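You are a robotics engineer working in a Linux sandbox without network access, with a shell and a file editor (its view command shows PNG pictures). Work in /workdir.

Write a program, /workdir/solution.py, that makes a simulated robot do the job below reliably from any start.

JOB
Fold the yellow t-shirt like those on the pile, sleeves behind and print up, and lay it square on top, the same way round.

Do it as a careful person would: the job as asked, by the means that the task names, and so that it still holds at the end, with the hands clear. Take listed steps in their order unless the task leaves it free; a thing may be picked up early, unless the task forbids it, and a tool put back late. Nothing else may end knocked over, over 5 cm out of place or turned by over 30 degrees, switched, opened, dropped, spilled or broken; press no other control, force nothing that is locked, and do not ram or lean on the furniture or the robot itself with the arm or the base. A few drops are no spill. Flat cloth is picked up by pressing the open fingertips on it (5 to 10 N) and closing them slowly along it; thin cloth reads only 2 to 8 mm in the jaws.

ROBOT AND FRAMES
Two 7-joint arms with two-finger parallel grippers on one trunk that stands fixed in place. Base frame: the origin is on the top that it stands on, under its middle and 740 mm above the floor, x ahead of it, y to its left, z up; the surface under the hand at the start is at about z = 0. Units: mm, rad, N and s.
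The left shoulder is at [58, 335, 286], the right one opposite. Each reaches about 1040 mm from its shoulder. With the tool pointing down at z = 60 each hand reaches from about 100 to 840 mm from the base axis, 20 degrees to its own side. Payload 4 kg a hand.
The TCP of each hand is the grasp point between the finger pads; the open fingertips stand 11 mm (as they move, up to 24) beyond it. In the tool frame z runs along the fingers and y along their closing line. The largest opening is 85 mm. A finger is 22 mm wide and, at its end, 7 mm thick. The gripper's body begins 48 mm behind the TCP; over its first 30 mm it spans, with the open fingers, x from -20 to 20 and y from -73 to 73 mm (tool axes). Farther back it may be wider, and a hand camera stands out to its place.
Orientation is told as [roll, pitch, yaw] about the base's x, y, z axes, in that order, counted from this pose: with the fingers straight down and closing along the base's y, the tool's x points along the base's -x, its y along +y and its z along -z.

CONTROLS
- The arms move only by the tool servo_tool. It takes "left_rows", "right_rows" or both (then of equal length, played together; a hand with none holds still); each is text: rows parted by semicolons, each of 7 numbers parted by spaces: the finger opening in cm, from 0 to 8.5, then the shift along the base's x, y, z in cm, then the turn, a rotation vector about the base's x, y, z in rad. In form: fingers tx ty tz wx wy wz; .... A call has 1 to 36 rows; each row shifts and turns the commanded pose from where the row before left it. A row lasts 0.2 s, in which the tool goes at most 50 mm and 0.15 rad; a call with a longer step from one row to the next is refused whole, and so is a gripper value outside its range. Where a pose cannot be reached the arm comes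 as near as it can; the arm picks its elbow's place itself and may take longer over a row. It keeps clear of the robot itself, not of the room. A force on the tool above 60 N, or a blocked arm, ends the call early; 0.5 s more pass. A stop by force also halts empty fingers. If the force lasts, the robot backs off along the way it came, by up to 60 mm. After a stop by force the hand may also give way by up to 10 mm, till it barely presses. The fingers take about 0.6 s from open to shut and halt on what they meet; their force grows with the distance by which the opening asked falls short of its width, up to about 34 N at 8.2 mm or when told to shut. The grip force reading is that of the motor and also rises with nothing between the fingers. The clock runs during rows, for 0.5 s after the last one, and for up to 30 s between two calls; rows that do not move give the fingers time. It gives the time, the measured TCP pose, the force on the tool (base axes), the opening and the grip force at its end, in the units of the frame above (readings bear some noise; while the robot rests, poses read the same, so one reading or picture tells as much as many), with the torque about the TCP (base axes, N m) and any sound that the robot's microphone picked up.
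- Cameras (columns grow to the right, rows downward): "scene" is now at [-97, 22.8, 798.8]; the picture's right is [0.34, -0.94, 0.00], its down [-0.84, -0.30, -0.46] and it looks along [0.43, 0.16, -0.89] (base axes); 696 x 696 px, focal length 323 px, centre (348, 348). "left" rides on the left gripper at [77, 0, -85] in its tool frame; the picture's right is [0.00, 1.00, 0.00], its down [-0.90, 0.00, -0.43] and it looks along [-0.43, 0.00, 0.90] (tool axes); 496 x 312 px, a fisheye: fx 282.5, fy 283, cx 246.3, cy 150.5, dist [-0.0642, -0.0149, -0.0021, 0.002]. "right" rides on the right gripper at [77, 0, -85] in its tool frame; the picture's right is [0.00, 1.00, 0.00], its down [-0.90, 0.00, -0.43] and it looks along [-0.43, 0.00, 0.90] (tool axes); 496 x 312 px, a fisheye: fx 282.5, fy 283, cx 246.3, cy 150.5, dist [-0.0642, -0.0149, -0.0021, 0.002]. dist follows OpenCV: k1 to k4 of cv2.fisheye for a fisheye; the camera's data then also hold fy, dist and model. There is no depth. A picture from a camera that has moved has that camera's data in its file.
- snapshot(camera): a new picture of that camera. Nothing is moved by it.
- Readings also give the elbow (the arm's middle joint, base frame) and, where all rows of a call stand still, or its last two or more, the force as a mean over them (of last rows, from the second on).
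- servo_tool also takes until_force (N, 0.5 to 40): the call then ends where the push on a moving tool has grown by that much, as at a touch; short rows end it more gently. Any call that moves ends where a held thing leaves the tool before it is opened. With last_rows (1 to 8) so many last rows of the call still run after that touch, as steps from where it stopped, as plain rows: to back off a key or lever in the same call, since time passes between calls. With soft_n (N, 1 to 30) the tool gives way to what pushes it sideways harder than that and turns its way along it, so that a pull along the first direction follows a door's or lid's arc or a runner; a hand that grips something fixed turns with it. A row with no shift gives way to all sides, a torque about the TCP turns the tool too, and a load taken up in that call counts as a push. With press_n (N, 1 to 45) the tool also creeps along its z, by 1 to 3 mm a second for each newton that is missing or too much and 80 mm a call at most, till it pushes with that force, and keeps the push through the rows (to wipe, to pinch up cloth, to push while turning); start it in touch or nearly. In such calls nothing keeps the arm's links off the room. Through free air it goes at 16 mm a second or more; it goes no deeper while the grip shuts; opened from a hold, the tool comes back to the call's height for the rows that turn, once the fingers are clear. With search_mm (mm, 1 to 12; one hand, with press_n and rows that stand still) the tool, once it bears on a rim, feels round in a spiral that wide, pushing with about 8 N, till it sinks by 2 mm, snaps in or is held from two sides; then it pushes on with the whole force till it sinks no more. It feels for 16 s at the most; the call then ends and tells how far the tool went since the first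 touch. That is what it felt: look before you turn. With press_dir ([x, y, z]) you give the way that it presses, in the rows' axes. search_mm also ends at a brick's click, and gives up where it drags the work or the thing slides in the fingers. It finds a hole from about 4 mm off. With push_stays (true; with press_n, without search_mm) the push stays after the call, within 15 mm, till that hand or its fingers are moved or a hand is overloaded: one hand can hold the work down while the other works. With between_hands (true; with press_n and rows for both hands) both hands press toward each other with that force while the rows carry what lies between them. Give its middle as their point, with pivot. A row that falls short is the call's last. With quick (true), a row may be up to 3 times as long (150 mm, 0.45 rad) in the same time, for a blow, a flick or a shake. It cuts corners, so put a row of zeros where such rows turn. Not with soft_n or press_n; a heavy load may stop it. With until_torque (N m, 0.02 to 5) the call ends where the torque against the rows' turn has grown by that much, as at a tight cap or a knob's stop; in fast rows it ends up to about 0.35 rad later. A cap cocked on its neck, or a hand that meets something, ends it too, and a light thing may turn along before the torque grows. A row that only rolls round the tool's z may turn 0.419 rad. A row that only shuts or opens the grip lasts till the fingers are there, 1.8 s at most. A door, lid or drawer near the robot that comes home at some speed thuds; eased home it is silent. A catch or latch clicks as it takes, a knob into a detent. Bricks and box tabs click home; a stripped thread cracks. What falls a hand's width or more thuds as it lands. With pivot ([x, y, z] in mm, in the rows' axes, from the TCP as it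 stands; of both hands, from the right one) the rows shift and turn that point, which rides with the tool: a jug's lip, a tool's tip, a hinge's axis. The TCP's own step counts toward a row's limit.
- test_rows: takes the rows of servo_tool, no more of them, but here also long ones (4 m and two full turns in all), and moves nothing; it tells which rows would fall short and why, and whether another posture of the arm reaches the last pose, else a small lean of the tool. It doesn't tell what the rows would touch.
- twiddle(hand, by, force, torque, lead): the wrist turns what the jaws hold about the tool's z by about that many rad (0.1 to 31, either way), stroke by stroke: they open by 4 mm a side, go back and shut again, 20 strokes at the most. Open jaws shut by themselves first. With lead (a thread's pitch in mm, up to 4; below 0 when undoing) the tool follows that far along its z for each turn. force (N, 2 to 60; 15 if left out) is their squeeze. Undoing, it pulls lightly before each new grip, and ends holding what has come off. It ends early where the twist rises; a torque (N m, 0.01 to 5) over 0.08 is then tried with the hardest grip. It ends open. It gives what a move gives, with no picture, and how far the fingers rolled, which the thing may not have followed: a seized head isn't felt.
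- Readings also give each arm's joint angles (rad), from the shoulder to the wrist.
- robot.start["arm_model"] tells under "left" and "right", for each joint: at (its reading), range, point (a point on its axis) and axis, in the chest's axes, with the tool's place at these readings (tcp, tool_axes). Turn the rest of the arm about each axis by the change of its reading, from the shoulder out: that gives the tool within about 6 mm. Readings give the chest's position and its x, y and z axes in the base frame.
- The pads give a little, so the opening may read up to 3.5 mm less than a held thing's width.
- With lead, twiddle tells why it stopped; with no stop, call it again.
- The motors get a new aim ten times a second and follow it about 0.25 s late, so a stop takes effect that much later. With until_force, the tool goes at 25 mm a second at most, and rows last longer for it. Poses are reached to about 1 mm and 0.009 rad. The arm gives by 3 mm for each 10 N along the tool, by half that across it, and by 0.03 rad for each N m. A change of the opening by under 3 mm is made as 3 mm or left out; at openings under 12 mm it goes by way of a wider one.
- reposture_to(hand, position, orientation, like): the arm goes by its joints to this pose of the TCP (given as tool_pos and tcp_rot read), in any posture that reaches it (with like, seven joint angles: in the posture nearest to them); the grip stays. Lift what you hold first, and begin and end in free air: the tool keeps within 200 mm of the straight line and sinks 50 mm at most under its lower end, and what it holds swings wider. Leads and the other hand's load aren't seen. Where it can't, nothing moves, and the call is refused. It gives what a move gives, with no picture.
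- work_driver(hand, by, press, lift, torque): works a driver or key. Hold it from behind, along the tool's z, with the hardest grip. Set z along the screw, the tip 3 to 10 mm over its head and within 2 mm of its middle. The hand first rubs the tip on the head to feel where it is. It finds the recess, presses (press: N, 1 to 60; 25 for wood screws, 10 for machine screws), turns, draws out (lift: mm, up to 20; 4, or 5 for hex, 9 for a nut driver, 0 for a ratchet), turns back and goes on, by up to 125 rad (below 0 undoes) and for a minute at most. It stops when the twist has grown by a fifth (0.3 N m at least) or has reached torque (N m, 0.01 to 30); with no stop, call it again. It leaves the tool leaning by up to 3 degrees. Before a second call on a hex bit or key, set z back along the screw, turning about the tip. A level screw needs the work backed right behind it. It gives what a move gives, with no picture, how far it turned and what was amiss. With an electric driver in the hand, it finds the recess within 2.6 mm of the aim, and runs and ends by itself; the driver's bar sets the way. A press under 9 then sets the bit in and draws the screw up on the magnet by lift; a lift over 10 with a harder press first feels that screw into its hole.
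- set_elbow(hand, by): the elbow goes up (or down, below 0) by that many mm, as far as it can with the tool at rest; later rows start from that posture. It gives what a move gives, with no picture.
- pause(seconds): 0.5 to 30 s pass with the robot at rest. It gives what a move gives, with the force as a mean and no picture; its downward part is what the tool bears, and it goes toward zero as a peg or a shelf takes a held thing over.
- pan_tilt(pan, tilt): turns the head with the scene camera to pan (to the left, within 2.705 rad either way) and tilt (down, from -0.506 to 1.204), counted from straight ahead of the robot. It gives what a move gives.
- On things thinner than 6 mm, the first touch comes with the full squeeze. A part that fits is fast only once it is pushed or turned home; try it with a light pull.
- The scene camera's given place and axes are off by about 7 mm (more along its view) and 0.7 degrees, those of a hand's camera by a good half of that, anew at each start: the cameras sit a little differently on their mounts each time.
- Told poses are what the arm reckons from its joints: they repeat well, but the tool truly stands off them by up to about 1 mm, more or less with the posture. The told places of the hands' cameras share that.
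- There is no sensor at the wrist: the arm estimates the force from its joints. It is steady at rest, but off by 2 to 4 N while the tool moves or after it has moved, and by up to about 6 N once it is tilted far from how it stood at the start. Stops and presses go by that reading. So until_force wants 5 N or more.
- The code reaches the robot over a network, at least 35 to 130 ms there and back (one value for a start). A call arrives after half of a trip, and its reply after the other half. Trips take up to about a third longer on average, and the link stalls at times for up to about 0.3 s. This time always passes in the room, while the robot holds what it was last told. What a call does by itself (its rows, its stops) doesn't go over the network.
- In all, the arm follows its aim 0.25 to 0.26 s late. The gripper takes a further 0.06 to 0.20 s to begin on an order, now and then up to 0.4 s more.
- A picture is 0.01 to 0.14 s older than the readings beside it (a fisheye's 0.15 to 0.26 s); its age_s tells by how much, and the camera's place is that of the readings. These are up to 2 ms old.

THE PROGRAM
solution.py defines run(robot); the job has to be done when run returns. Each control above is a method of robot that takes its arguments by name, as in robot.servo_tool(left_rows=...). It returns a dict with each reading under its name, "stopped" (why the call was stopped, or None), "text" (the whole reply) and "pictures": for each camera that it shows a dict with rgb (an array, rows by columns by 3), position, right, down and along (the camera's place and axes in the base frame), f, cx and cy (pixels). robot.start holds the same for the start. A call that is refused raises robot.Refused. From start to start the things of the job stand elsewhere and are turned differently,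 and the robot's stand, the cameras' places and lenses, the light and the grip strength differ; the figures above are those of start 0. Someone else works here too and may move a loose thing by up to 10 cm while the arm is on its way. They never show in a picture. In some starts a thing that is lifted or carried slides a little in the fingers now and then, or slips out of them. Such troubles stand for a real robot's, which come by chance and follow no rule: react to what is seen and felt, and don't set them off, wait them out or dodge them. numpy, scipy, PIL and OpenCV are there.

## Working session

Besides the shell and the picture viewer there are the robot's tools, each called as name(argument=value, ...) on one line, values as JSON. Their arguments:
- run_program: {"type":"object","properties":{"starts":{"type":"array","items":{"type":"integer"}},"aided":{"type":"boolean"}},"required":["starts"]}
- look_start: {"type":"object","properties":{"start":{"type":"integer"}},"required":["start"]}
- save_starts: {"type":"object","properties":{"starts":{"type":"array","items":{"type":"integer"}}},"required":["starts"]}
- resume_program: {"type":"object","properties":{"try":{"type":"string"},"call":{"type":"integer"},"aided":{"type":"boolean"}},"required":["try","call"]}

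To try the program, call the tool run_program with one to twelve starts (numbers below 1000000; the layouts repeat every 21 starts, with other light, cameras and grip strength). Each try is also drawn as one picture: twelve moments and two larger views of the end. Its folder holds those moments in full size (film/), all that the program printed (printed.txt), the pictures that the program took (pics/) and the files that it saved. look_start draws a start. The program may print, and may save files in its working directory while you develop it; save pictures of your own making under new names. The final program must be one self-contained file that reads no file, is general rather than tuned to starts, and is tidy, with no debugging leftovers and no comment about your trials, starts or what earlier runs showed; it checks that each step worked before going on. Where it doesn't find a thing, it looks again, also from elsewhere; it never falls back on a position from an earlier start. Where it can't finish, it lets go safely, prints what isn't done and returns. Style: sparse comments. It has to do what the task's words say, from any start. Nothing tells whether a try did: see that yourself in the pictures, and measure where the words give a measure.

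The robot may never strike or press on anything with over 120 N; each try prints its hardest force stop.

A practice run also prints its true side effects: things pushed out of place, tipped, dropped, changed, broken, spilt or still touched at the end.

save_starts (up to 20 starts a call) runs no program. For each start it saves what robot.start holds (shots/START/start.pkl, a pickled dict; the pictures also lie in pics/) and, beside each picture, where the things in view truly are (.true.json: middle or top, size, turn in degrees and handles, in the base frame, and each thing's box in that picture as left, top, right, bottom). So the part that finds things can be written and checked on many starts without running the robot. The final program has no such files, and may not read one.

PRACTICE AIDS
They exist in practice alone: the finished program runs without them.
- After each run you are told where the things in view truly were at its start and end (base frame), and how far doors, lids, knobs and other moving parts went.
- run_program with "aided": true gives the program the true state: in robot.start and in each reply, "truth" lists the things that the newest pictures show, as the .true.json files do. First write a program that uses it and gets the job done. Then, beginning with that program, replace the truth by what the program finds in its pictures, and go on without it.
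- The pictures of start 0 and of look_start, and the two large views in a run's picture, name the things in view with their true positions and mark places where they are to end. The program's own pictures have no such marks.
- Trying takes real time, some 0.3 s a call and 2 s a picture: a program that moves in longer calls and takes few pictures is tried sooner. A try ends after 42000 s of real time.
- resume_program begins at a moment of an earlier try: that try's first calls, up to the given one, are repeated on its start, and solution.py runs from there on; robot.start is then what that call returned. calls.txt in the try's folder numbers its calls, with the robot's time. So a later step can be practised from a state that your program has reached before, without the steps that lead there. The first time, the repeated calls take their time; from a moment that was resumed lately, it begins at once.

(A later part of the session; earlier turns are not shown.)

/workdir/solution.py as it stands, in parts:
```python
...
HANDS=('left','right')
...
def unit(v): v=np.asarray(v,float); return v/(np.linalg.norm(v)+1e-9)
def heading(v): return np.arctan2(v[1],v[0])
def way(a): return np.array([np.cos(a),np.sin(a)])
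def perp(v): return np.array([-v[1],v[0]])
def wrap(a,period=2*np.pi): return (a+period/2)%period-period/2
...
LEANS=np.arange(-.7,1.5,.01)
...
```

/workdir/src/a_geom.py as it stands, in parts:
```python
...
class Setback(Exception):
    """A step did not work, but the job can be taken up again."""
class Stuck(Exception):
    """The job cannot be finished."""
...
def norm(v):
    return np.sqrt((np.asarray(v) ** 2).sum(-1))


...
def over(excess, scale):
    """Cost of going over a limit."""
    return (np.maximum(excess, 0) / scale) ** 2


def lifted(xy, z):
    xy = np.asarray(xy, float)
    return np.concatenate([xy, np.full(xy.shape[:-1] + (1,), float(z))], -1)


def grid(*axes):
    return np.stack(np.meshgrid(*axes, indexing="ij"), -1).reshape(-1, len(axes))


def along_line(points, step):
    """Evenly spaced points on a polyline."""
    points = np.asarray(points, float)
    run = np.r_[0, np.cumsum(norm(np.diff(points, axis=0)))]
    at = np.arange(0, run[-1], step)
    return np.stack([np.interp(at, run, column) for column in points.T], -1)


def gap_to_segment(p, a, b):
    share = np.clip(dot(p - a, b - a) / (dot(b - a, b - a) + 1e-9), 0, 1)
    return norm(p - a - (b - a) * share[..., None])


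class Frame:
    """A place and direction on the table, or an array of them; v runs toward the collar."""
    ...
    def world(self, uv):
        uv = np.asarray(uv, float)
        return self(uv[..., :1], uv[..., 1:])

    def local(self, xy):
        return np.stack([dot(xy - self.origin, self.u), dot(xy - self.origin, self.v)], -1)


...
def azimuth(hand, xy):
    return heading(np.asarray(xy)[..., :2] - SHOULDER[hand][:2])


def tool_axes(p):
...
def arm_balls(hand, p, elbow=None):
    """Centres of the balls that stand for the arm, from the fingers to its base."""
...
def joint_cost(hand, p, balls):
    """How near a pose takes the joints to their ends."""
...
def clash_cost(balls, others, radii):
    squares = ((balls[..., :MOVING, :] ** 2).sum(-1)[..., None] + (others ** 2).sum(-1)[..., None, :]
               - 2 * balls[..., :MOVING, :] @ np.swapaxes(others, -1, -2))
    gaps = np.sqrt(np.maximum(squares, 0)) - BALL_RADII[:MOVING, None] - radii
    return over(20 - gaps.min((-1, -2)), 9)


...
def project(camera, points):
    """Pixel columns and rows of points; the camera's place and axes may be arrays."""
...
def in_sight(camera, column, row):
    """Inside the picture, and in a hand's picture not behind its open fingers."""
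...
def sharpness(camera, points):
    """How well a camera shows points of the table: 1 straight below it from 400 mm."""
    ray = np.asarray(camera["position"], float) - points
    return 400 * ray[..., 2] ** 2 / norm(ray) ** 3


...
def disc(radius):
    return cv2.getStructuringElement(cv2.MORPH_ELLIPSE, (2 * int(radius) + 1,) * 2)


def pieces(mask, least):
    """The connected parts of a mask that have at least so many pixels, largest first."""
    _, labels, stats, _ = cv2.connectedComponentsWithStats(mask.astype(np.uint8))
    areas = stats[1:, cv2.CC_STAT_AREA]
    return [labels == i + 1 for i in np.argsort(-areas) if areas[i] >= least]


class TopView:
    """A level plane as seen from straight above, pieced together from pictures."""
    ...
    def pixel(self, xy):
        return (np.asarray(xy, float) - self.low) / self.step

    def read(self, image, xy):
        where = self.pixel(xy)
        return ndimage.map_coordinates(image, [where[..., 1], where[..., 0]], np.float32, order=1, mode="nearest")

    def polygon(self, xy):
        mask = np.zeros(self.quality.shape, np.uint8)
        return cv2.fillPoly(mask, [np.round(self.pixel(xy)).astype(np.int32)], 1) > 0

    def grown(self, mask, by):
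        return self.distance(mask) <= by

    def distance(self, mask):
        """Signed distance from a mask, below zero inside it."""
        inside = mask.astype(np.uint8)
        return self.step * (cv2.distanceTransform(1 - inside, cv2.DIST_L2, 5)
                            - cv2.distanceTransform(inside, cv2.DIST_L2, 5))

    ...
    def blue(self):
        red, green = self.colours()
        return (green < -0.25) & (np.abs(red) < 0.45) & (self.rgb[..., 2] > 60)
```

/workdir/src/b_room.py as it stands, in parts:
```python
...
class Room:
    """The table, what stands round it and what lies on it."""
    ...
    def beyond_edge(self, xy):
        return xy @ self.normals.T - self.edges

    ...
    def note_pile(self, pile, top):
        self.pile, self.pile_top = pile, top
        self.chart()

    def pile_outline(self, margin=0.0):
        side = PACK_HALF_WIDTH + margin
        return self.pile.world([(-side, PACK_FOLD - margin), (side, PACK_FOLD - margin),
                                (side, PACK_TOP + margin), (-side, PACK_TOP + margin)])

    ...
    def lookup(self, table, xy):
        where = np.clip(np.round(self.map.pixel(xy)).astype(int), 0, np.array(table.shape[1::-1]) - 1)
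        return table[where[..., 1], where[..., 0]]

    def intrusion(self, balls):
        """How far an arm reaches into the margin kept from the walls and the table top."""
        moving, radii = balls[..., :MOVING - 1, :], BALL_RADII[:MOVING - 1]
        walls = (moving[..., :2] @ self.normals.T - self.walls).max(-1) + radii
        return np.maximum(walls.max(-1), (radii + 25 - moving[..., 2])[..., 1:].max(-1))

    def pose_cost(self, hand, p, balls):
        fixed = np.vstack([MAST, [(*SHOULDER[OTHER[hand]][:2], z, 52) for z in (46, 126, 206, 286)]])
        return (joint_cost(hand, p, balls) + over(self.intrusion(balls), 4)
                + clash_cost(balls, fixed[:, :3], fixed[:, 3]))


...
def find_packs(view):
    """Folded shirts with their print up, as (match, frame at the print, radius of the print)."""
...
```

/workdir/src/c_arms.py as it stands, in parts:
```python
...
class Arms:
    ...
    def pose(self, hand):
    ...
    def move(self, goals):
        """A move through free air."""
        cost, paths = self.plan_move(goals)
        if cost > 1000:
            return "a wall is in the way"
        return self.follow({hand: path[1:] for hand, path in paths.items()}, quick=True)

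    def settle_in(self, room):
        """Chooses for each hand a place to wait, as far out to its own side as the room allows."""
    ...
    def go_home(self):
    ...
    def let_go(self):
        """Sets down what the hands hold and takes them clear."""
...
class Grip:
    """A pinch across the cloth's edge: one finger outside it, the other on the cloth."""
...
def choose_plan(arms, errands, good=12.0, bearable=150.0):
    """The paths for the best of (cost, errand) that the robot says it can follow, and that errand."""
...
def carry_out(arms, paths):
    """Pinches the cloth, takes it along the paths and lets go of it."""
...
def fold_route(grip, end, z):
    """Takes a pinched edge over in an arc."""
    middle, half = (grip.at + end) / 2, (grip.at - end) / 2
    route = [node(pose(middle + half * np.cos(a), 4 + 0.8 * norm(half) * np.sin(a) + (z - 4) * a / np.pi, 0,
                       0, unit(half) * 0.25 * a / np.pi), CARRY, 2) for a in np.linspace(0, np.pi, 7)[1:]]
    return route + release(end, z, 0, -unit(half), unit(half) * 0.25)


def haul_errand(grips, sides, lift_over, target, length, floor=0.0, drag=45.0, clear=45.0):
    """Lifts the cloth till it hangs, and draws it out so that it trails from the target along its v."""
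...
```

```bash
cd /workdir && cat > src/d_cloth.py <<'EOF'


# ---------------------------------------------------------------- the shirt

class Cloth:
    """The loose shirt as seen from above."""

    def __init__(self, view, mask):
        self.view, self.mask = view, mask
        self.gap = view.distance(mask)
        self.points = view.xy[mask][::5].astype(float)
        self.centre = self.points.mean(0)
        self.area = mask.sum() * view.step ** 2
        self.print_area = (view.blue() & mask).sum() * view.step ** 2
        contour = max(cv2.findContours(mask.astype(np.uint8), cv2.RETR_EXTERNAL, cv2.CHAIN_APPROX_NONE)[0], key=len)
        contour = contour[::1 if cv2.contourArea(contour, True) > 0 else -1, 0] * view.step + view.low
        contour = ndimage.gaussian_filter1d(contour, 2, axis=0, mode="wrap")
        self.rim = along_line(np.vstack([contour, contour[:1]]), 3)
        ahead, behind = np.roll(self.rim, -9, 0) - self.rim, self.rim - np.roll(self.rim, 9, 0)
        self.bend = wrap(heading(ahead) - heading(behind))
        self.out = -perp(unit(unit(ahead) + unit(behind)))
        peaks = self.bend == ndimage.maximum_filter1d(self.bend, 17, mode="wrap")
        self.corners = np.flatnonzero(peaks & (self.bend > 0.5))

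    def stretch(self, first, last):
        """The outline from one index to another, anticlockwise."""
        return self.rim[(first + np.arange((last - first) % len(self.rim) + 1)) % len(self.rim)]

    def slimness(self, corner):
        """Near 1 for a narrow tip that sticks far out."""
        return 1 - 2 * (norm(self.points - self.rim[corner]) < 70).sum() * 5 * self.view.step ** 2 / (np.pi * 70 ** 2)

    def reach(self, frame, u=None, v=None, side=1, width=8.0):
        """How far the cloth goes to one side along the line with this u, or with this v."""
        uv = frame.local(self.points)
        across, along = (uv[:, 0] - u, uv[:, 1]) if v is None else (uv[:, 1] - v, uv[:, 0])
        along = side * along[np.abs(across) < width]
        if len(along) < 10:
            raise Setback("the shirt is not where it should be")
        return side * np.partition(along, -3)[-3]

    def fit(self, frame, marks):
        """The frame moved so that these (u, v) lie on the outline, and how far off each of them is."""
        middle = marks.mean(0)

        def moved(x):
            turned = Frame((0, 0), frame.angle + x[2] / 200)
            return Frame(frame(*middle) + x[:2] - turned(*middle), turned.angle)

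        def misses(x):
            return self.view.read(self.gap, moved(x).world(marks)).astype(float)

        x = np.zeros(3)
        for scale in (15, 4):
            x = optimize.least_squares(misses, x, lambda at: optimize.approx_fprime(at, misses, 0.7),
                                       loss="cauchy", f_scale=scale).x
        return moved(x), misses(x)

    def hem(self):
        """The frame at the middle of the hem and the hem's width, if both its corners show."""
        found = []
        for first, last in itertools.permutations(self.corners, 2):
            a, b = self.rim[first], self.rim[last]
            width, inward = norm(b - a), perp(unit(b - a))
            if not 265 < width < 335 or np.abs(dot(self.stretch(first, last) - a, inward)).max() > 18:
                continue
            sides = [self.rim[(corner + step * 45) % len(self.rim)] - self.rim[corner]
                     for corner, step in ((first, -1), (last, 1))]
            square = min(dot(side, inward) / 135 for side in sides)
            if square > 0.85:
                found.append((square - abs(width - 305) / 200, Frame((a + b) / 2, heading(inward)), width))
        return max(found, key=lambda hem: hem[0])[1:] if found else None

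    def flat_frame(self, hem):
        """The shirt's frame if it lies spread out, else None."""
        frame, misses = self.fit(hem, outline_marks(HALF_WIDTH, HALF_WIDTH))
        uv = frame.local(self.points)
        sleeves = [self.reach(frame, v=300, side=side, width=35) * side for side in (-1, 1)]
        stray = np.abs(uv[uv[:, 1] < 225, 0]).max() - HALF_WIDTH
        return frame if np.abs(misses).max() < 17 and stray < 17 and min(sleeves) > 165 else None


def outline_marks(minus, plus):
    """Points of the hem, sides, shoulders and collar that show while the shirt spans u from -minus to plus."""
    top = along_line(HALF_OUTLINE[5:], 12)
    marks = []
    for side, span in ((-1, minus), (1, plus)):
        half = [(u, 0) for u in np.arange(10, span - 15, 20)] + [(u, v) for u, v in top if u < span - 25]
        if span == HALF_WIDTH:
            half += [(HALF_WIDTH + v / 52, v) for v in np.arange(25, 230, 20)]
        marks.append(np.array(half) * (side, 1))
    return np.vstack(marks)


# ---------------------------------------------------------------- choosing where to lay the shirt

FOLD_LINE = 91.0
CORNER_U = 70.0


class Layout:
    """Quick estimates of how well the hands can work at places, for many places at once."""

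    def __init__(self, room):
        self.room = room
        cells = room.map.xy[1::3, 1::3]
        near = room.beyond_edge(cells).max(-1) < 180
        leans = LEANS[(np.round(LEANS / 0.125) % 2 == 0).all(1)]
        self.tables = {}
        for hand, z in itertools.product(HANDS, (10, 440)):
            poses = np.zeros((near.sum(), len(leans), 7), np.float32)
            poses[..., :2], poses[..., 2], poses[..., 4:6] = cells[near][:, None], z, leans
            poses[..., 3] = azimuth(hand, poses)
            balls = arm_balls(hand, poses).astype(np.float32)
            balls[..., CAMERA, :] = balls[..., 5:6, :]
            table = np.full(near.shape, 60.0)
            cost = room.pose_cost(hand, poses, balls) + (4 if z < 100 else 1) * norm(leans) ** 2
            table[near] = np.minimum(cost.min(1), 60)
            self.tables[hand, z < 100] = cv2.resize(table, room.map.quality.shape[::-1])
        places = grid(*(np.arange(low, high, 20) for low, high in zip(room.low, room.high)))
        places = places[room.lookup(np.minimum(self.tables["left", True], self.tables["right", True]), places) < 8]
        places = places[room.beyond_edge(places).max(-1) < 0]
        angles = heading(room.normals[0]) + np.arange(24) * np.pi / 12
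        self.spots = Frame(np.repeat(places, len(angles), 0), np.tile(angles, len(places)))

    def hand_cost(self, hand, xy, low=True):
        return self.room.lookup(self.tables[hand, low], xy)

    def pinch_cost(self, *places):
        return sum(self.room.lookup(self.room.pinch_cost, xy) for xy in places)

    def cloth_cost(self, frames, outline):
        outline = np.asarray(outline, float)
        rim = along_line(np.vstack([outline, outline[:1]]), 45)
        inner = (rim[::3] + outline.mean(0)) / 2
        return sum(self.room.lookup(self.room.cloth_cost, frames(u, v)) for u, v in np.vstack([rim, inner]))

    def pair_cost(self, left, right, low=True):
        a, b = SHOULDER["left"][:2], SHOULDER["right"][:2]
        gap = np.minimum(gap_to_segment(left, b, right), gap_to_segment(right, a, left))
        crossed = ((dot(perp(left - a), b - a) * dot(perp(left - a), right - a) < 0)
                   & (dot(perp(right - b), a - b) * dot(perp(right - b), left - b) < 0))
        return (self.hand_cost("left", left, low) + self.hand_cost("right", right, low)
                + over(135 - np.where(crossed, -30, gap), 28))

    def either_way(self, first, second):
        """Costs of two runs of places with the left hand on the first, and with it on the second."""
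        return np.array([sum(map(self.pair_cost, a, b)) for a, b in ((first, second), (second, first))])

    def folding_cost(self, f):
        """Of folding a shirt that lies face down in this frame, and of taking it to the pile."""
        cost = 0.0
        for s in (-1, 1):
            cost = cost + self.pinch_cost(f(s * 145, 25), f(s * 195, 295))
            cost = cost + self.either_way([f(s * 135, 25), f(s * 40, 25)], [f(s * 190, 295), f(-s * 10, 295)]).min(0)
        ends = [[f(s * CORNER_U, 20), f(s * CORNER_U, 390)] for s in (-1, 1)]
        cost = cost + self.either_way(*ends).min(0) + self.pinch_cost(ends[0][1], ends[1][1])
        there = self.either_way(*[[self.room.pile(s * CORNER_U, v) for v in (-100, 100)] for s in (1, -1)])
        here = self.either_way(ends[0][1:], ends[1][1:])
        return cost + np.minimum(*(2 * a + b for a, b in zip(here, there - there.min())))

    def lay_cost(self, sides, half, length):
        """Of drawing the cloth out at each spot, with the hands on these sides of it."""
        f, cost = self.spots, 0.0
        for v, low in ((-20, True), (length + 45, False)):
            places = {hand: f(side * half, v) for hand, side in sides.items()}
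            cost = cost + (self.pair_cost(places["left"], places["right"], low) if len(sides) == 2
                           else sum(self.hand_cost(hand, xy, low) for hand, xy in places.items()))
        return cost

    def best_spots(self, cost, count):
        cost = cost.copy()
        for _ in range(count):
            best = cost.argmin()
            yield cost[best], self.spots[best]
            cost[(norm(self.spots.origin - self.spots.origin[best]) < 50)
                 & (np.abs(wrap(self.spots.angle - self.spots.angle[best])) < 0.3)] = np.inf
EOF
cat > src/e_job.py <<'EOF'


# ---------------------------------------------------------------- the job

class Job:
    def __init__(self, robot):
        self.arms = Arms(robot)
        self.scenes = [self.arms.picture("scene", robot.start)]
        self.scene_shift = np.zeros(3)
        self.room = Room(self.scenes)
        self.arms.settle_in(self.room)
        self.layout = None
        self.random = np.random.default_rng(0)
        self.tosses = 0

    # ------------------------------------------------------------ looking

    def scene(self):
        picture = self.arms.picture("scene")
        return dict(picture, position=picture["position"] + self.scene_shift)

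    def viewpoints(self, points, lacking, need, height, taken):
        """Hand poses that show the most of these points, best first."""
        options = []
        aim = points.mean(0)
        for hand in HANDS:
            x, y, turn, lean = grid(np.arange(-280, 281, 70), np.arange(-280, 281, 70),
                                    np.arange(-1.2, 1.3, 0.6), np.arange(-0.25, 1, 0.25)).T
            tips = aim + np.c_[x, y]
            out = azimuth(hand, tips)
            poses = np.c_[lifted(tips, height - 115), out + turn, way(out) * lean[:, None], np.full(len(x), 85)]
            balls = arm_balls(hand, poses)
            cost = self.room.pose_cost(hand, poses, balls) + clash_cost(
                balls, arm_balls(OTHER[hand], self.arms.home[OTHER[hand]]), BALL_RADII)
            poses, cost = poses[cost < 3], cost[cost < 3]
            axes, mount = np.stack(tool_axes(poses), 1)[:, None], self.arms.mount[hand]
            camera = dict(mount, **{name: mount[name] @ axes for name in ("right", "down", "along")},
                          position=poses[:, None, :3] + mount["position"] @ axes)
            spots = lifted(points, 10)
            shown = sharpness(camera, spots) * in_sight(camera, *project(camera, spots))
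            gain = ((shown > need * 1.1) + 0.4 * np.minimum(shown / need, 1.6)) @ lacking / lacking.sum()
            score = gain - 0.04 * cost - 0.05 * np.abs(poses[:, 3] - azimuth(hand, poses))
            for earlier_hand, earlier in taken:
                score -= 0.25 / len(taken) * (np.minimum(np.abs(poses[:, 3] - earlier[3]), 1)
                                              if earlier_hand == hand else 1.2)
                score -= (earlier_hand == hand) * (norm(poses[:, :2] - earlier[:2]) < 50)
            options += [(score[i], hand, poses[i]) for i in np.argsort(-score)[:3]]
        return [option[1:] for option in sorted(options, key=lambda option: -option[0])]

    def survey(self, wanted, z, height, most=5):
        """A top view in which the hands' cameras show the places that wanted(view) asks for."""
        view = TopView(self.room.low, self.room.high, z, 1.25)
        view.behind_pile = np.zeros(view.quality.shape, bool)

        def add(camera, weight):
            fresh = view.add(camera, weight)
            if self.room.pile is not None:
                foot, eye = self.room.pile_outline(9), camera["position"]
                top = eye[:2] + (foot - eye[:2]) * (eye[2] - z) / (eye[2] - self.room.pile_top)
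                shadow = view.polygon(cv2.convexHull(np.float32([*foot, *top]))[:, 0])
                view.behind_pile[fresh] = shadow[fresh]

        self.arms.go_home()
        add(self.scene(), 0.2)
        need, taken = 200 / height, []
        while len(taken) < most:
            points = wanted(view)
            points = points[::1 + len(points) // 250]
            points = points[view.read(view.quality, points) < need * 0.9]
            if len(points) < 3:
                break
            for hand, goal in self.viewpoints(points, np.ones(len(points)), need, height, taken):
                if taken and taken[-1][0] != hand:
                    self.arms.go_home()
                if not self.arms.move({hand: goal}):
                    break
            else:
                break
            taken.append((hand, goal))
            add(self.arms.picture(hand), 1)
        self.arms.go_home()
        return view

    def table_points(self, view):
        points = view.xy[::32, ::32].reshape(-1, 2)
        return points[self.room.beyond_edge(points).max(-1) < 0]

    def shirt_mask(self, view):
        cloth = (view.yellow() | view.blue()) & ~view.behind_pile
        cloth = cv2.morphologyEx(cloth.astype(np.uint8), cv2.MORPH_OPEN, disc(4 / view.step))
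        parts = pieces(cloth & (self.room.beyond_edge(view.xy).max(-1) < 60), 5000 / view.step ** 2)
        return ndimage.binary_fill_holes(parts[0]) if parts else None

    def see_shirt(self, height, z=4.0):
        def wanted(view):
            mask = self.shirt_mask(view)
            if mask is None:
                return self.table_points(view)
            near = view.grown(mask, 20) & ~view.behind_pile
            return view.xy[::14, ::14][near[::14, ::14]]

        view = self.survey(wanted, z, height)
        mask = self.shirt_mask(view)
        if mask is None:
            raise Setback("the shirt is not in sight")
        return Cloth(view, mask)

    def see_pile(self):
        """Finds the pile, or finds it anew in case it was moved."""
        known = self.room.pile

        def packs(view):
            return [pack for pack in find_packs(view) if pack[0] > 0.35
                    and (known is None or norm(pack[1].origin - known.origin) < 160)]

        def wanted(view):
            frame = next((pack[1] for pack in packs(view)), known)
            if frame is None:
                yellow = view.grown(view.yellow(), 40)[::16, ::16]
                return np.vstack([view.xy[::16, ::16][yellow], self.table_points(view)[::3]])
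            return frame.world(grid(np.arange(-105, 106, 30), np.arange(-90, 161, 25)))

        view = self.survey(wanted, 2 * PACK_HEIGHT, 370, 3 if known else 6)
        found = packs(view)
        if found:
            self.room.note_pile(found[0][1], 2 * PACK_HEIGHT)
        return view if found else None

    def take_bearings(self):
        """Finds the pile, and charts the room again with the scene camera set right by the hands' cameras."""
        close = self.see_pile() or self.see_pile()
        if close is None:
            raise Stuck("no pile of folded shirts is in sight")
        self.scenes.append(self.scene())
        far = TopView(self.room.low, self.room.high, close.z, close.step)
        for picture in self.scenes:
            far.add(picture)
        weight = ((close.quality > 0.2) & (far.quality > 0))[::2, ::2].astype(np.float32)
        near_yellow, far_yellow = (view.yellow()[::2, ::2].astype(np.float32) * 2 - 1 for view in (close, far))
        fits = cv2.matchTemplate(far_yellow * (far.quality > 0)[::2, ::2], (near_yellow * weight)[16:-16, 16:-16], cv2.TM_CCORR)
        self.scene_shift[:2] = (16 - np.array(cv2.minMaxLoc(fits)[3])) * 2 * close.step
        room = Room([dict(picture, position=picture["position"] + self.scene_shift) for picture in self.scenes])
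        room.note_pile(self.room.pile, self.room.pile_top)
        self.room, self.layout = room, Layout(room)
        self.arms.settle_in(room)

    # ------------------------------------------------------------ handling

    def act(self, errands):
        self.arms.go_home()
        paths, errand = choose_plan(self.arms, errands)
        if paths is None:
            raise Setback("the hands cannot get at the shirt")
        carry_out(self.arms, paths)
        return errand

    def lay_options(self, grips, length, future, sides=None):
        """Ways to lift the cloth by these grips and draw it out, as (cost, grips by hand, sides, spot)."""
        options = []
        half = norm(grips[0].at - grips[-1].at) / 2
        for hands in itertools.permutations(HANDS, len(grips)):
            held = dict(zip(hands, grips))
            pick = (self.layout.pair_cost(held["left"].at, held["right"].at) if len(grips) == 2
                    else self.layout.hand_cost(hands[0], grips[0].at))
            for signs in [sides] if sides else [(1, -1), (-1, 1)][:len(grips)]:
                placed = dict(zip(hands, signs))
                cost = pick + future + self.layout.lay_cost(placed, half, length)
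                options += [(c, held, placed, spot) for c, spot in self.layout.best_spots(cost, 4)]
        return sorted(options, key=lambda option: option[0])[:8]

    def lay(self, cloth, options, length):
        def errands():
            for cost, held, sides, spot in options:
                bar = np.mean([grip.at for grip in held.values()], 0)
                yield cost, haul_errand(held, sides, (bar + cloth.centre) / 2, spot, length)
        self.act(errands())

    def both_ways(self, a, b):
        """Cost for places that are to be pinched next, with either hand at either of them."""
        ways = self.layout.either_way([a], [b])
        return self.layout.pinch_cost(a, b) + ways.min(0) + 0.6 * np.minimum(ways.max(0), 15)

    def toss(self, cloth):
        """Opens the shirt up further by one or two of its corners."""
        self.tosses += 1
        layout, f, rim = self.layout, self.layout.spots, cloth.rim
        grips = {i: Grip(rim[i], cloth.out[i], 26) for i in cloth.corners}
        merit = {i: cloth.slimness(i) - 0.03 * layout.pinch_cost(grip.at)
                 - 0.02 * min(layout.hand_cost(hand, grip.at) for hand in HANDS)
                 + self.random.normal() * 0.03 * max(self.tosses - 3, 0) for i, grip in grips.items()}
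        pairs = [(norm(rim[a] - rim[b]) / 250 + merit[a] + merit[b], a, b)
                 for a, b in itertools.combinations(grips, 2) if 330 < norm(rim[a] - rim[b])]
        if pairs:
            _, a, b = max(pairs)
            half, length = norm(rim[a] - rim[b]) / 2, 340
            future = (layout.cloth_cost(f, [(half, -25), (160, 340), (-160, 340), (-half, -25)])
                      + self.both_ways(f(-135, 300), f(135, 300)))
            chosen = [grips[a], grips[b]]
        else:
            best, length = max(grips, key=lambda i: merit[i] + norm(rim[i] - cloth.centre) / 300), 450
            future = (layout.cloth_cost(f, [(35, -30), (110, 300), (70, 470), (-70, 470), (-110, 300), (-35, -30)])
                      + layout.pinch_cost(f(0, 0), f(0, 430))
                      + sum(layout.either_way([f(0, 0)], [f(u, 420)]).min(0) for u in (-50, 50)))
            chosen = [grips[best]]
        self.lay(cloth, self.lay_options(chosen, length, future), length)

    def lay_by_hem(self, cloth, hem, width):
        """Lays the shirt flat and face down for folding, or else so that the hands can change sides."""
        layout, f, length = self.layout, self.layout.spots, LENGTH - 28
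        grips = [Grip(hem(u, cloth.reach(hem, u=u, side=-1)), -hem.v, skew=0.3)
                 for u in np.array([1, -1]) * (width / 2 - 16)]
        lying = layout.cloth_cost(f, OUTLINE - (0, 28))
        future = lying + layout.folding_cost(Frame(f(0, -28), f.angle))
        sides = (-1, 1) if cloth.print_area > 500 else (1, -1)
        options = self.lay_options(grips, length, future, sides)
        half = norm(grips[0].at - grips[1].at) / 2
        ideal = min((future + layout.lay_cost(dict(zip(HANDS, signs)), half, length)).min()
                    for signs in ((1, -1), (-1, 1)))
        if options[0][0] > 1.3 * ideal + 14:
            options = self.lay_options(grips, length, lying + 2 * self.both_ways(f(-half, 0), f(half, 0)))
        self.lay(cloth, options, length)

    def spread(self, cloth):
        """The shirt's frame if it is ready for folding; else takes a step toward that."""
        hem = cloth.hem()
        if hem is None:
            return self.toss(cloth)
        frame = cloth.flat_frame(hem[0])
        if frame is not None and cloth.print_area < 500:
            f = self.layout.spots
            best = (self.layout.cloth_cost(f, OUTLINE) + self.layout.folding_cost(f)).min()
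            if self.layout.folding_cost(frame) < 1.5 * best + 25:
                return frame
        return self.lay_by_hem(cloth, *hem)

    def fold_over(self, moves, z):
        """Takes each (grip, end) over with one hand."""
        errands = []
        for hands in itertools.permutations(HANDS):
            errand = {hand: (grip, fold_route(grip, end, z)) for hand, (grip, end) in zip(hands, moves)}
            errands.append((self.layout.pair_cost(errand["left"][0].at, errand["right"][0].at), errand))
        self.act(sorted(errands, key=lambda errand: errand[0]))

    def fold(self, cloth, frame):
        """Folds the sides and then the lower half onto the back; returns the packet and its frame."""
        spans = {-1: HALF_WIDTH, 1: HALF_WIDTH}
        for side in (-1, 1):
            moves = []
            for v in (cloth.reach(frame, u=side * 135, side=-1) + 20, 305):
                grip = Grip(frame(cloth.reach(frame, v=v, side=side), v), frame.u * side, skew=0.3)
                moves.append((grip, frame(2 * side * FOLD_LINE - frame.local(grip.at)[0], v)))
            self.fold_over(moves, 10)
            spans[side] = PACK_HALF_WIDTH
            cloth = self.see_shirt(500)
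            frame, _ = cloth.fit(frame, outline_marks(spans[-1], spans[1]))
        moves = []
        for side in (-1, 1):
            u = cloth.reach(frame, v=25, side=side) - side * 17
            grip = Grip(frame(u, cloth.reach(frame, u=u, side=-1)), -frame.v, skew=0.3)
            moves.append((grip, frame(u, 412 - 28)))
        self.fold_over(moves, 22)
        return self.see_shirt(400, 12), frame

    def stack(self, packet, frame):
        """Takes the packet by its shoulders, turns it over and lays it on the pile."""
        pile, floor = self.room.pile, self.room.pile_top
        edges = [np.median([packet.reach(frame, v=v, side=side) for v in (240, 280, 320, 360)]) for side in (1, -1)]
        middle, half = np.mean(edges), (edges[0] - edges[1]) / 2 - 18
        grips = [Grip(frame(u, packet.reach(frame, u=u)), frame.v, 34, skew=0.3) for u in (middle + half, middle - half)]
        fold = np.median([packet.reach(frame, u=middle + u, side=-1) for u in (-50, 0, 50)])
        length = np.mean([frame.local(grip.at)[1] for grip in grips]) - fold
        target = Frame(pile(0, PACK_FOLD + length), pile.angle + np.pi)
        errands = []
        for hands in itertools.permutations(HANDS):
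            held, sides = dict(zip(hands, grips)), dict(zip(hands, (1, -1)))
            cost = (self.layout.pair_cost(held["left"].at, held["right"].at)
                    + self.layout.pair_cost(*(target(sides[hand] * half, 0) for hand in HANDS)))
            errands.append((cost, haul_errand(held, sides, frame(middle, fold + 40), target, length, floor, 15)))
        self.act(sorted(errands, key=lambda errand: errand[0]))

    def do(self):
        self.take_bearings()
        trouble = "the shirt would not lie flat"
        for round_ in range(ROUNDS):
            try:
                if round_:
                    self.see_pile()
                cloth = self.see_shirt(400)
                frame = self.spread(cloth)
                if frame is not None:
                    packet, frame = self.fold(cloth, frame)
                    self.see_pile()
                    self.stack(packet, frame)
                    return
            except Setback as setback:
                trouble = str(setback)
                self.arms.let_go()
        raise Stuck(trouble)


ROUNDS = 8


def run(robot):
    job = None
    try:
        job = Job(robot)
        job.do()
    except (Stuck, robot.Refused) as reason:
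        if job is not None:
            job.arms.let_go()
        print(f"The shirt is not folded and on the pile: {reason}")
EOF
cat > dev/spy.py <<'EOF'


# ======== dev only
import os, re, time, pickle, traceback
LOG=open('log.txt','w',buffering=1); T0=time.time(); S={'n':0,'truth':None,'k':0,'t':0}
np.set_printoptions(precision=1,suppress=True,linewidth=200)
def log(*a): print(*a,file=LOG)
def variant(): return int(re.search(r'start(\d+)',os.getcwd()).group(1))//21
class Spy:
    def __init__(s,r): s.r=r; s.start=r.start; s.Refused=r.Refused; s.arms=None; s.note(r.start)
    def note(s,o):
        for t in o.get('truth') or []:
            if 'souvenir' in t['name']: S['truth']=t
            elif 'folded' in t['name'] and t['centre'][2]>20: S['pile']=t
    def __getattr__(s,n):
        def f(**k):
            o=getattr(s.r,n)(**k); S['n']+=1; s.note(o)
            if n=='test_rows':
                if 'fall short' in o['text']: log(f"  [{S['n']}] test:",re.sub(r'row \d+(, \d+)+','rows',o['text'])[:300].replace('\n',' / '))
            elif n=='servo_tool':
                S['t']=o['time']; d=''
                if s.arms:
                    s.arms.reading=o
                    for h in HANDS:
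                        if h+'_rows' in k:
                            p=s.arms.pose(h); e=norm(arm_balls(h,p)[ELBOW]-o[h+'_elbow'])
                            d+=f" {h[0]}:{p[:3].round().astype(int)} y{p[3]-azimuth(h,p):.1f} q7 {o[h+'_joint angles'][6]:.1f} l{p[4:6]} el{e:.0f} w{o[h+'_width']} F{norm(np.array(o[h+'_wrist_force'])):.0f}"
                rows=max(v.count(';')+1 for a,v in k.items() if a.endswith('_rows'))
                log(f"  [{S['n']}] t={o['time']} ({time.time()-T0:.0f}) {rows}{'q' if k.get('quick') else 'p' if k.get('press_n') else ''}"+d,('STOPPED '+str(o['stopped'])) if o['stopped'] else '')
            return o
        return f
def wrap_(owner,name,before=None,after=None):
    f=getattr(owner,name) if not isinstance(owner,dict) else owner[name]
    def g(*a,**k):
        if before: before(*a,**k)
        t=time.process_time()
        try: r=f(*a,**k)
        except (Setback,Stuck) as e:
            if not getattr(e,'told',0): log('!!',name,type(e).__name__,e); e.told=1
            raise
        S['cpu']=time.process_time()-t
        if after: after(r,*a,**k)
        return r
    if isinstance(owner,dict): owner[name]=g
    else: setattr(owner,name,g)
def keep(view,name,centre,mask=None):
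    S['k']+=1; c=view.pixel(centre).astype(int); R=280
    lo=np.maximum(c-R,0); sl=np.s_[lo[1]:lo[1]+2*R,lo[0]:lo[0]+2*R]
    S['last']=f"{S['k']:02d}_{name}"
    S['rec']=dict(rgb=view.rgb[sl],quality=view.quality[sl].astype('f2'),mask=None if mask is None else mask[sl],low=view.low+lo*view.step,step=view.step,z=view.z,truth=S['truth'],pile=S.get('pile'),call=S['n'],marks=[])
    save()
def save(): pickle.dump(S['rec'],open(S['last']+'.pkl','wb'))
def saw_shirt(c,job,*a):
    keep(c.view,'shirt',c.centre,c.mask); t=S['truth']
    log(f"SHIRT {S['last']} call {S['n']} t={S['t']} centre {c.centre} area {c.area/1000:.0f} print {c.print_area:.0f}",*( [np.array(t[k]).astype(int).tolist() for k in('own_corners','neck')]+[t['top_z']] if t else []))
def saw_pile(v,job):
    if v is None: return log('PILE not found')
    p=job.room.pile; t=S.get('pile'); m=find_packs(v)[0]
    if job.layout is None: keep(v,'pile',p.origin)
    log(f"PILE {p(0,36)} {np.degrees(p.angle):.1f} match {m[0]:.2f} r {m[2]:.1f}",*([ 'off',p.local(np.array(t['centre'][:2])),round(np.degrees(wrap(np.radians(t['yaw']+90)-p.angle)),1)] if t else []))
def planned(r,arms,*a,**k):
    if r[0] is None: return log('PLAN none')
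    log(f"PLAN call {S['n']} cpu {S['cpu']:.1f}",*[f"{h[0]} {g.at} -> {rt[-5][:2]} maxlean {norm(r[0][h][:,4:6]).max():.2f} pinchlean {r[0][h][r[0][h][:,STAGE]==PINCH][0,4:6]}" for h,(g,rt) in r[1].items()],'costs',np.array(S.pop('costs',[])))
    if 'rec' in S: S['rec']['marks']+=[(h,g.at,g.out,rt[-5][:2]) for h,(g,rt) in r[1].items()]; save()
G=globals()
wrap_(Job,'see_shirt',after=saw_shirt); wrap_(Job,'see_pile',after=saw_pile); wrap_(G,'choose_plan',after=planned)
wrap_(G,'choose_plan',before=lambda *a,**k:S.update(costs=[]))
wrap_(Arms,'joined',after=lambda r,*a:S.setdefault('costs',[]).append(r[0]))
wrap_(Job,'take_bearings',after=lambda r,j:log('ROOM',j.room.edges,j.room.open*1,'shift',j.scene_shift,'home',*[h[:2] for h in j.arms.home.values()],f"cpu {S['cpu']:.1f}"))
wrap_(Job,'lay',before=lambda j,c,o,l:log('LAY',*[f"{x[0]:.1f}:{x[3].origin.round()}@{np.degrees(wrap(x[3].angle)):.0f}" for x in o[:3]]))
for n_ in('toss','lay_by_hem','fold','fold_over','stack','spread'): wrap_(Job,n_,before=lambda *a,n_=n_,**k:n_=='spread' or log('==',n_,'call',S['n']))
wrap_(Cloth,'fit',after=lambda r,*a:log('  fit',r[0].origin,f"{np.degrees(r[0].angle):.1f} miss {r[1].min():.0f}..{r[1].max():.0f}"))
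_init=Arms.__init__
def _i(s,r): _init(s,r); r.arms=s
Arms.__init__=_i
def last_look(job):
    p=job.room.pile
    v=job.survey(lambda v:p.world(grid(np.arange(-120,121,30),np.arange(-100,171,30))),58,350,2); keep(v,'end',p(0,36))
    S['rec']['frame']=(p.origin,p.angle); save(); log('END',S['truth'])
wrap_(Job,'stack',after=lambda r,j,*a:last_look(j))
_run=run
def run(robot):
    try: _run(Spy(robot))
    except Exception as e: log(traceback.format_exc()); print('CRASH',repr(e)[:200])
    log('DONE t',S['t'],'real',round(time.time()-T0))
EOF
cat > build.sh <<'EOF'
#!/bin/bash
# build.sh [final] : concatenates src/*.py (+ dev/spy.py and optional extra files) into solution.py
cd /workdir
if [ "$1" = final ]; then cat src/*.py > solution.py; else cat src/*.py dev/spy.py "$@" > solution.py; fi
python3 -m py_compile solution.py && wc -l solution.py
EOF
chmod +x build.sh; ./build.sh
```

```text
1347 solution.py
```

```bash
cd /workdir && cat > dev/sim.py <<'EOF'
# offline mock: python3 dev/sim.py START [faceup]
import sys,os,pickle,json,copy,runpy,numpy as np,cv2
from scipy.spatial.transform import Rotation as Rot
n=int(sys.argv[1]); os.makedirs(f'/tmp/m_start{n}',exist_ok=True); os.chdir(f'/tmp/m_start{n}'); os.system('rm -f *.pkl')
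M=runpy.run_path('/workdir/solution.py'); globals().update({k:v for k,v in M.items() if not k.startswith('__') and k!='n'})
PILES={8:(70,-565,-100),19:(242,-519,-90)}
def fill(poly):
    poly=np.array(poly,float); g=grid(np.arange(-300,300,2.),np.arange(-60,520,2.)); m=np.zeros((600,640),'u1'); cv2.fillPoly(m,[(poly+(320,70)).astype('i4')],1)
    return g[m[(g[:,1]+70).astype(int),(g[:,0]+320).astype(int)]>0]
class Mock:
    class Refused(Exception): pass
    def __init__(s,n):
        s.start=pickle.load(open(f'/workdir/shots/{n%21}/start.pkl','rb')); T=json.load(open(f'/workdir/shots/{n%21}/pics/000_scene.true.json'))['things']
        s.s={k:copy.deepcopy(v) for k,v in s.start.items() if k not in('pictures','arm_model')}; s.s['text']=''
        s.a=Arms(s); s.room=Room([s.a.picture('scene',s.start)]); s.a.reading=s.s
        P=[t for t in T if 'folded' in t['name']]; x,y,yaw=PILES[n%21] if n%21 in PILES else (*max(P,key=lambda t:t['centre'][2])['centre'][:2],max(P,key=lambda t:t['centre'][2])['yaw'])
        f=Frame((x,y),np.radians(yaw+90)); s.pile=Frame(f(0,-36),f.angle)
        t=[t for t in T if 'souvenir' in t['name']][0]; c=np.array(t['centre'][:2]); s.pts=fill(np.array(t['corners'])[:,:2]-c+(0,200))+c-(0,200); s.state='heap'; s.up=n>=21; s.printat=None; s.held={}; s.ymax=0
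    def paint(s):
        v=TopView((-600,-1100),(1100,1100),0,2); im=np.full(v.rgb.shape,(130,128,128),'u1')
        for k in range(4):
            if k%2 and not s.room.open[k]: im[s.room.beyond_edge(v.xy)[...,k]>0]=(90,102,90)
        b=s.room.beyond_edge(v.xy).max(-1); im[b<22]=(160,100,55); im[b<0]=(70,95,72)
        def eye(im,c):
            for r,col in((46,(70,60,170)),(34,(230,230,230)),(20,(90,160,210)),(8,(40,40,40))): cv2.circle(im,tuple(v.pixel(c).round().astype(int)),r//2,col,-1)
        m=np.zeros(im.shape[:2],'u1'); p=v.pixel(s.pts).round().astype(int); m[p[:,1],p[:,0]]=1; m=cv2.morphologyEx(m,cv2.MORPH_CLOSE,np.ones((3,3)))>0
        top=np.zeros_like(im); top[v.polygon(s.pile.world([(-92,-74),(92,-74),(92,128),(50,146),(0,130),(-50,146),(-92,128)]))]=(215,160,60); eye(top,s.pile.origin)
        L=top if s.state=='done' else im; L[m]=(215,160,60)
        if s.printat is not None: eye(L,s.printat)
        return v,im,top
    def snapshot(s,camera):
        if camera=='scene': c=dict(s.start['pictures']['scene'])
        else:
            p=s.a.pose(camera); ax=np.array(tool_axes(p)); m=s.a.mount[camera]; c=dict(m,position=p[:3]+m['position']@ax,**{k:m[k]@ax for k in('right','down','along')})
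        H,W=c['rgb'].shape[:2]; X,Y=np.meshgrid((np.arange(W)-c['cx'])/c['f'],(np.arange(H)-c['cy'])/c.get('fy',c['f'])); r=np.hypot(X,Y)+1e-9
        if camera=='scene': a=np.arctan(r)
        else: t=np.linspace(0,1.4,200); a=np.interp(r,t*(1+sum(k*t**(2*i+2) for i,k in enumerate(c['dist']))),t)
        d=(np.sin(a)*X/r)[...,None]*c['right']+(np.sin(a)*Y/r)[...,None]*c['down']+np.cos(a)[...,None]*c['along']
        v,im,top=s.paint(); out=None
        for z,L in((3,im),(42,top)):
            px=v.pixel(np.array(c['position'][:2])+d[...,:2]*((z-c['position'][2])/np.minimum(d[...,2],-1e-3))[...,None]).astype('f4'); o=cv2.remap(L,px[...,0],px[...,1],cv2.INTER_NEAREST)
            out=o if out is None else np.where(o.any(-1,keepdims=True),o,out)
        c['rgb']=cv2.GaussianBlur(out,(0,0),.7); return dict(s.s,pictures={camera:c})
    def test_rows(s,**k):
        for h in HANDS:
            if h+'_rows' in k:
                R=np.array([[float(x) for x in r.split()] for r in k[h+'_rows'].split(';')]); assert len(R)<=36
                if norm(R[:,1:4]).sum()>400 or norm(R[:,4:]).sum()>12.5: log('  test too long'); raise s.Refused()
        return dict(text='every row is in reach')
    def let(s):
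        a={h:p for h,p in s.held.items()}; b={h:s.a.pose(h)[:2] for h in a}; A=np.array(list(a.values())); B=np.array(list(b.values())); t=unit(s.travel); s.held={}
        f=Frame(B.mean(0),heading(-t))
        if len(A)==2: f=Frame(B.mean(0),heading(perp(B[0]-B[1])*np.sign(dot(perp(B[0]-B[1]),-t))))
        if s.zmax<200:
            d=unit((A-B).mean(0)); mid=(A+B).mean((0))/2; k=(s.pts-mid)@d; s.pts=s.pts-2*np.maximum(k,0)[:,None]*d; s.state='folded'
        elif len(A)==1: s.pts=f.world(fill([(20,-26),(35,80),(100,280),(40,380),(25,430),(-25,430),(-90,300),(-25,-26)])); s.state='strip'; s.printat=None
        else:
            c=s.pts.mean(0); v=perp(A[0]-A[1]); g=Frame(A.mean(0),heading(v*np.sign(dot(v,c-A.mean(0))))); flip=np.sign(g.local(A[0])[0])!=np.sign(f.local(B[0])[0])
            if s.state=='strip': s.pts=f.world(fill([(230,-20),(230,40),(158,60),(155,320),(-155,320),(-158,60),(-230,40),(-230,-20)])); s.state='sleeves'; s.printat=f(0,60) if s.up else None
            elif s.state in('sleeves','flat'): s.up^=bool(flip); s.pts=f.world(fill(OUTLINE)-(0,28)); s.state='flat'; s.printat=f(0,267) if s.up else None
            else: s.pts=f.world(g.local(s.pts)*(-1 if flip else 1,1)); s.state='done' if flip else 'folded'; s.printat=f(0,100) if flip else None
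    def servo_tool(s,**k):
        rows={h:[[float(x) for x in r.split()] for r in k[h+'_rows'].split(';')] for h in HANDS if h+'_rows' in k}; N={len(r) for r in rows.values()}; assert len(N)==1 and max(N)<=36
        for i in range(max(N)):
            if s.held and any(rows[h][i][0]>0 for h in s.held if h in rows): s.let()
            for h in rows:
                r=rows[h][i]; q=3 if k.get('quick') else 1
                assert 0<=r[0]<=8.5 and norm(r[1:4])<=5*q and norm(r[4:])<=.15*q,r
                p0=s.a.pose(h); s.s[h+'_tool_pos']=list(np.array(s.s[h+'_tool_pos'])+np.array(r[1:4])*10)
                s.s[h+'_tcp_rot']=list((Rot.from_rotvec(r[4:])*Rot.from_euler('xyz',s.s[h+'_tcp_rot'])).as_euler('xyz'))
                p=s.a.pose(h); s.s[h+'_joint angles'][6]=(p[3]-azimuth(h,p))*(1 if h=='right' else -1); bl=arm_balls(h,p); s.s[h+'_elbow']=bl[ELBOW]
                w=s.room.intrusion(bl); j=joint_cost(h,p,bl); cl=clash_cost(bl,s.a.balls(OTHER[h]),BALL_RADII)
                if w>15 or j>9 or cl>9: log(f'  ROWWARN {h} wall {w:.0f} joint {j:.0f} clash {cl:.0f}',p)
                if r[0]==0 and h not in s.held and norm(s.pts-p[:2]).min()<10 and p[2]<70: s.held[h]=p[:2]; s.zmax=0
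                if h in s.held: s.zmax=max(s.zmax,p[2]); s.travel=p[:2]-p0[:2]
                s.s[h+'_width']=4. if h in s.held else r[0]*10
        s.s['time']=round(s.s['time']+.2*max(N)+.5,2); return copy.deepcopy(s.s)
M['run'](Mock(n))
EOF
time python3 dev/sim.py 4; grep -v '^  \[' /tmp/m_start4/log.txt | cut -c1-260 | head -70
```

```text
PILE [ 258.1 -252.4] 2.5 match 0.94 r 45.2
ROOM [586.  24. 566. 608.] [0 1 0 0] shift [ 17.5 -10.    0. ] home [252.7 572.8] [ 276.  -552.4] cpu 6.8
SHIRT 02_shirt call 12 t=11.8 centre [226.   58.3] area 26 print 0
== toss call 12
LAY 0.0:[136. -46.]@45 0.0:[136.  14.]@45 0.0:[136.  74.]@45
PLAN call 13 cpu 0.6 l [312.2   1.7] -> [136. -46.] maxlean 0.12 pinchlean [0. 0.] costs [0.1]
PILE [ 258.  -252.4] 2.5 match 0.94 r 45.2
SHIRT 03_shirt call 30 t=37.8 centre [294.1 111.3] area 52 print 0
== toss call 30
LAY 1.0:[376.  54.]@135 1.1:[196. 274.]@-75 1.2:[256. 234.]@-75
PLAN call 31 cpu 0.8 l [418.4 248.4] -> [522.3 200.3] maxlean 0.12 pinchlean [0. 0.] r [130.6 -48.8] -> [229.7 -92.3] maxlean 0.12 pinchlean [0. 0.] costs [0.6]
  ROWWARN left wall 17 joint 0 clash 0 [547.7 174.8  19.5  -0.1   0.1   0.   85. ]
  ROWWARN left wall 18 joint 0 clash 0 [548.4 174.1  59.5  -0.1   0.1   0.   85. ]
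  ROWWARN left wall 18 joint 0 clash 0 [549.1 173.4  99.5  -0.1   0.1   0.   85. ]
PILE [ 258.  -252.4] 2.5 match 0.94 r 45.2
SHIRT 04_shirt call 49 t=62.4 centre [278.9 151.3] area 118 print 0
  fit [149.1 280.9] -44.8 miss -2..92
== lay_by_hem call 49
LAY 0.9:[436. 254.]@-135 1.6:[456. 314.]@-120 1.6:[396. 294.]@-120
PLAN call 50 cpu 1.2 r [267.1 356.8] -> [532.3 157.7] maxlean 0.52 pinchlean [0.1 0.1] l [ 73.9 164.9] -> [339.7 350.3] maxlean 0.56 pinchlean [0.5 0.2] costs [2.6]
PILE [ 258.1 -252.3] 2.5 match 0.94 r 45.2
SHIRT 05_shirt call 71 t=92.6 centre [302.6 120.5] area 144 print 0
  fit [455.8 274. ] -134.9 miss -2..1
== fold call 71
== fold_over call 71
PLAN call 72 cpu 0.7 l [352.3 348.2] -> [401.4 299.2] maxlean 0.00 pinchlean [0. 0.] r [100.5 197.7] -> [251.6  47. ] maxlean 0.18 pinchlean [0.  0.1] costs [1.9]
SHIRT 06_shirt call 82 t=107.2 centre [332.6  92.5] area 111 print 0
  fit [456.7 273.7] -134.9 miss -2..2
== fold_over call 82
PLAN call 83 cpu 0.6 l [530.8 169.7] -> [481.3 219. ] maxlean 0.12 pinchlean [0.1 0. ] r [379.6 -80.3] -> [231.6  67.3] maxlean 0.18 pinchlean [0. 0.] costs [0.5]
SHIRT 07_shirt call 93 t=120.6 centre [305.8 122.9] area 78 print 0
  fit [456.1 274.1] -135.0 miss -2..1
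== fold_over call 93
PLAN call 94 cpu 0.6 l [385.1 305.3] -> [133.5  53.6] maxlean 0.35 pinchlean [ 0.1 -0.2] r [487.3 200.6] -> [237.  -49.8] maxlean 0.62 pinchlean [-0.2  0.2] costs [2.]
SHIRT 08_shirt call 104 t=136.6 centre [233.5  48.7] area 39 print 0
PILE [ 258.  -252.3] 2.5 match 0.94 r 45.2
== stack call 110
PLAN call 111 cpu 0.8 r [234.8 -50.5] -> [ 327.8 -320.4] maxlean 0.53 pinchlean [-0.4  0.4] l [133.7  49.4] -> [ 321.6 -178.4] maxlean 0.40 pinchlean [0.1 0. ] costs [5.5]
END None
DONE t 164.0 real 35
real	0m36.067s
user	0m34.312s
sys	0m2.564s
```

```bash
cd /workdir && cat > dev/simall.sh <<'EOF'
#!/bin/bash
cd /workdir; export OMP_NUM_THREADS=1 OPENBLAS_NUM_THREADS=1
echo "$@" | tr ' ' '\n' | xargs -P2 -n1 python3 dev/sim.py
for n in "$@"; do python3 - $n <<'PY'
import sys,re
n=sys.argv[1];o=[]
for l in open(f'/tmp/m_start{n}/log.txt'):
    if l.startswith('=='): o.append({'toss':'T','lay_by_hem':'H','fold':'|','fold_over':'F','stack':'S'}[l.split()[1]])
    elif l.startswith('LAY'): o.append('('+l.split(':')[0][4:]+'@'+l.split('@')[1].split()[0]+')')
    elif l.startswith('PLAN call'): o.append('%.0f '%min(float(x) for x in l.split('costs')[1].strip(' []\n').split()))
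    elif l.startswith(('!!','PLAN none','Traceback','PILE not')): o.append('<'+l.strip()[:40]+'>')
    elif 'ROWWARN' in l and (not o or o[-1][0]!='W'): o.append('W['+' '.join(l.split()[1:8])+']')
    elif l.startswith('DONE'): o.append(l.strip()[5:])
print(n,''.join(o)[:330])
PY
done
EOF
chmod +x dev/simall.sh; dev/simall.sh 0 1 2 3 5 6 7 8 9 10 12 13 14 15 16 17 19
```

```text
The shirt is not folded and on the pile: the hands cannot get at the shirt
0 T(0.0@-46)0 T(0.6@74)1 H(1.3@-1)2 |F0 F0 F5 S1 t 161.5 real 37
1 T(0.0@-61)0 T(2.1@-106)8 H(2.7@-121)4 |F0 F1 F6 S5 t 162.5 real 38
2 T(0.0@-60)0 T(3.9@-90)2 H(7.7@-105)10 W[right wall -143 joint 0 clash 25]|F2 F1 F10 W[left wall -146 joint 11 clash 0]S1 t 168.9 real 51
3 T(0.0@165)0 T(0.6@-90)3 H(3.0@-60)12 |F2 F2 F1 S4 t 156.1 real 50
5 T(0.0@-60)0 T(1.1@75)3 H(3.0@-30)2 W[right wall -179 joint 33 clash 0]|F2 F1 F4 S3 t 167.1 real 33
6 T(0.2@-60)0 T(0.8@75)3 H(2.7@-30)3 |F1 F1 F4 S4 t 168.0 real 33
7 T(0.0@-60)0 T(2.9@-105)1 H(8.3@-105)20 W[right wall -108 joint 1 clash 10]|F2 F1 F13 W[left wall -145 joint 12 clash 0]S4 t 177.4 real 57
8 T(0.1@75)1 T(0.8@-105)1 H(0.9@135)3 |F1 F2 F9 S<PLAN none><!! stack Setback the hands cannot get at>T(0.0@75)0 T(0.8@-105)1 H(0.9@135)3 |F1 F2 F9 S<PLAN none><!! stack Setback the hands cannot get at>t 251.7 real 55
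9 T(0.0@45)0 T(1.7@-105)4 H(1.5@-120)2 |F0 F0 F4 S3 t 151.2 real 31
10 T(0.0@44)0 T(0.7@134)0 H(0.5@-136)2 |F0 F0 F2 S8 t 166.8 real 36
12 T(0.0@-59)2 T(0.7@76)1 H(1.3@1)1 |F0 F0 F5 S1 t 159.7 real 38
13 T(0.0@-59)0 T(2.1@-104)11 W[left wall -291 joint 10 clash 0]H(2.1@-119)3 |F0 F0 F4 S3 t 150.3 real 39
14 T(0.0@-60)0 T(1.1@75)1 H(1.7@-0)1 |F0 F0 F10 W[left wall -153 joint 0 clash 16]S1 t 167.7 real 43
15 T(0.5@-75)2 T(0.9@75)1 H(1.7@-15)1 |F1 F0 F7 S1 t 148.7 real 39
16 T(0.0@-59)0 T(1.8@-104)12 W[left wall -313 joint 17 clash 0]H(1.7@-119)2 |F2 F1 F4 S4 t 165.9 real 32
17 T(0.0@-45)0 T(0.5@75)1 H(1.2@0)1 |F0 F0 F12 S3 t 159.8 real 29
19 T(0.0@45)0 T(0.5@-120)4 H(0.0@135)1 |F1 F0 F3 S5 W[left wall -183 joint 0 clash 17]t 153.5 real 25
```

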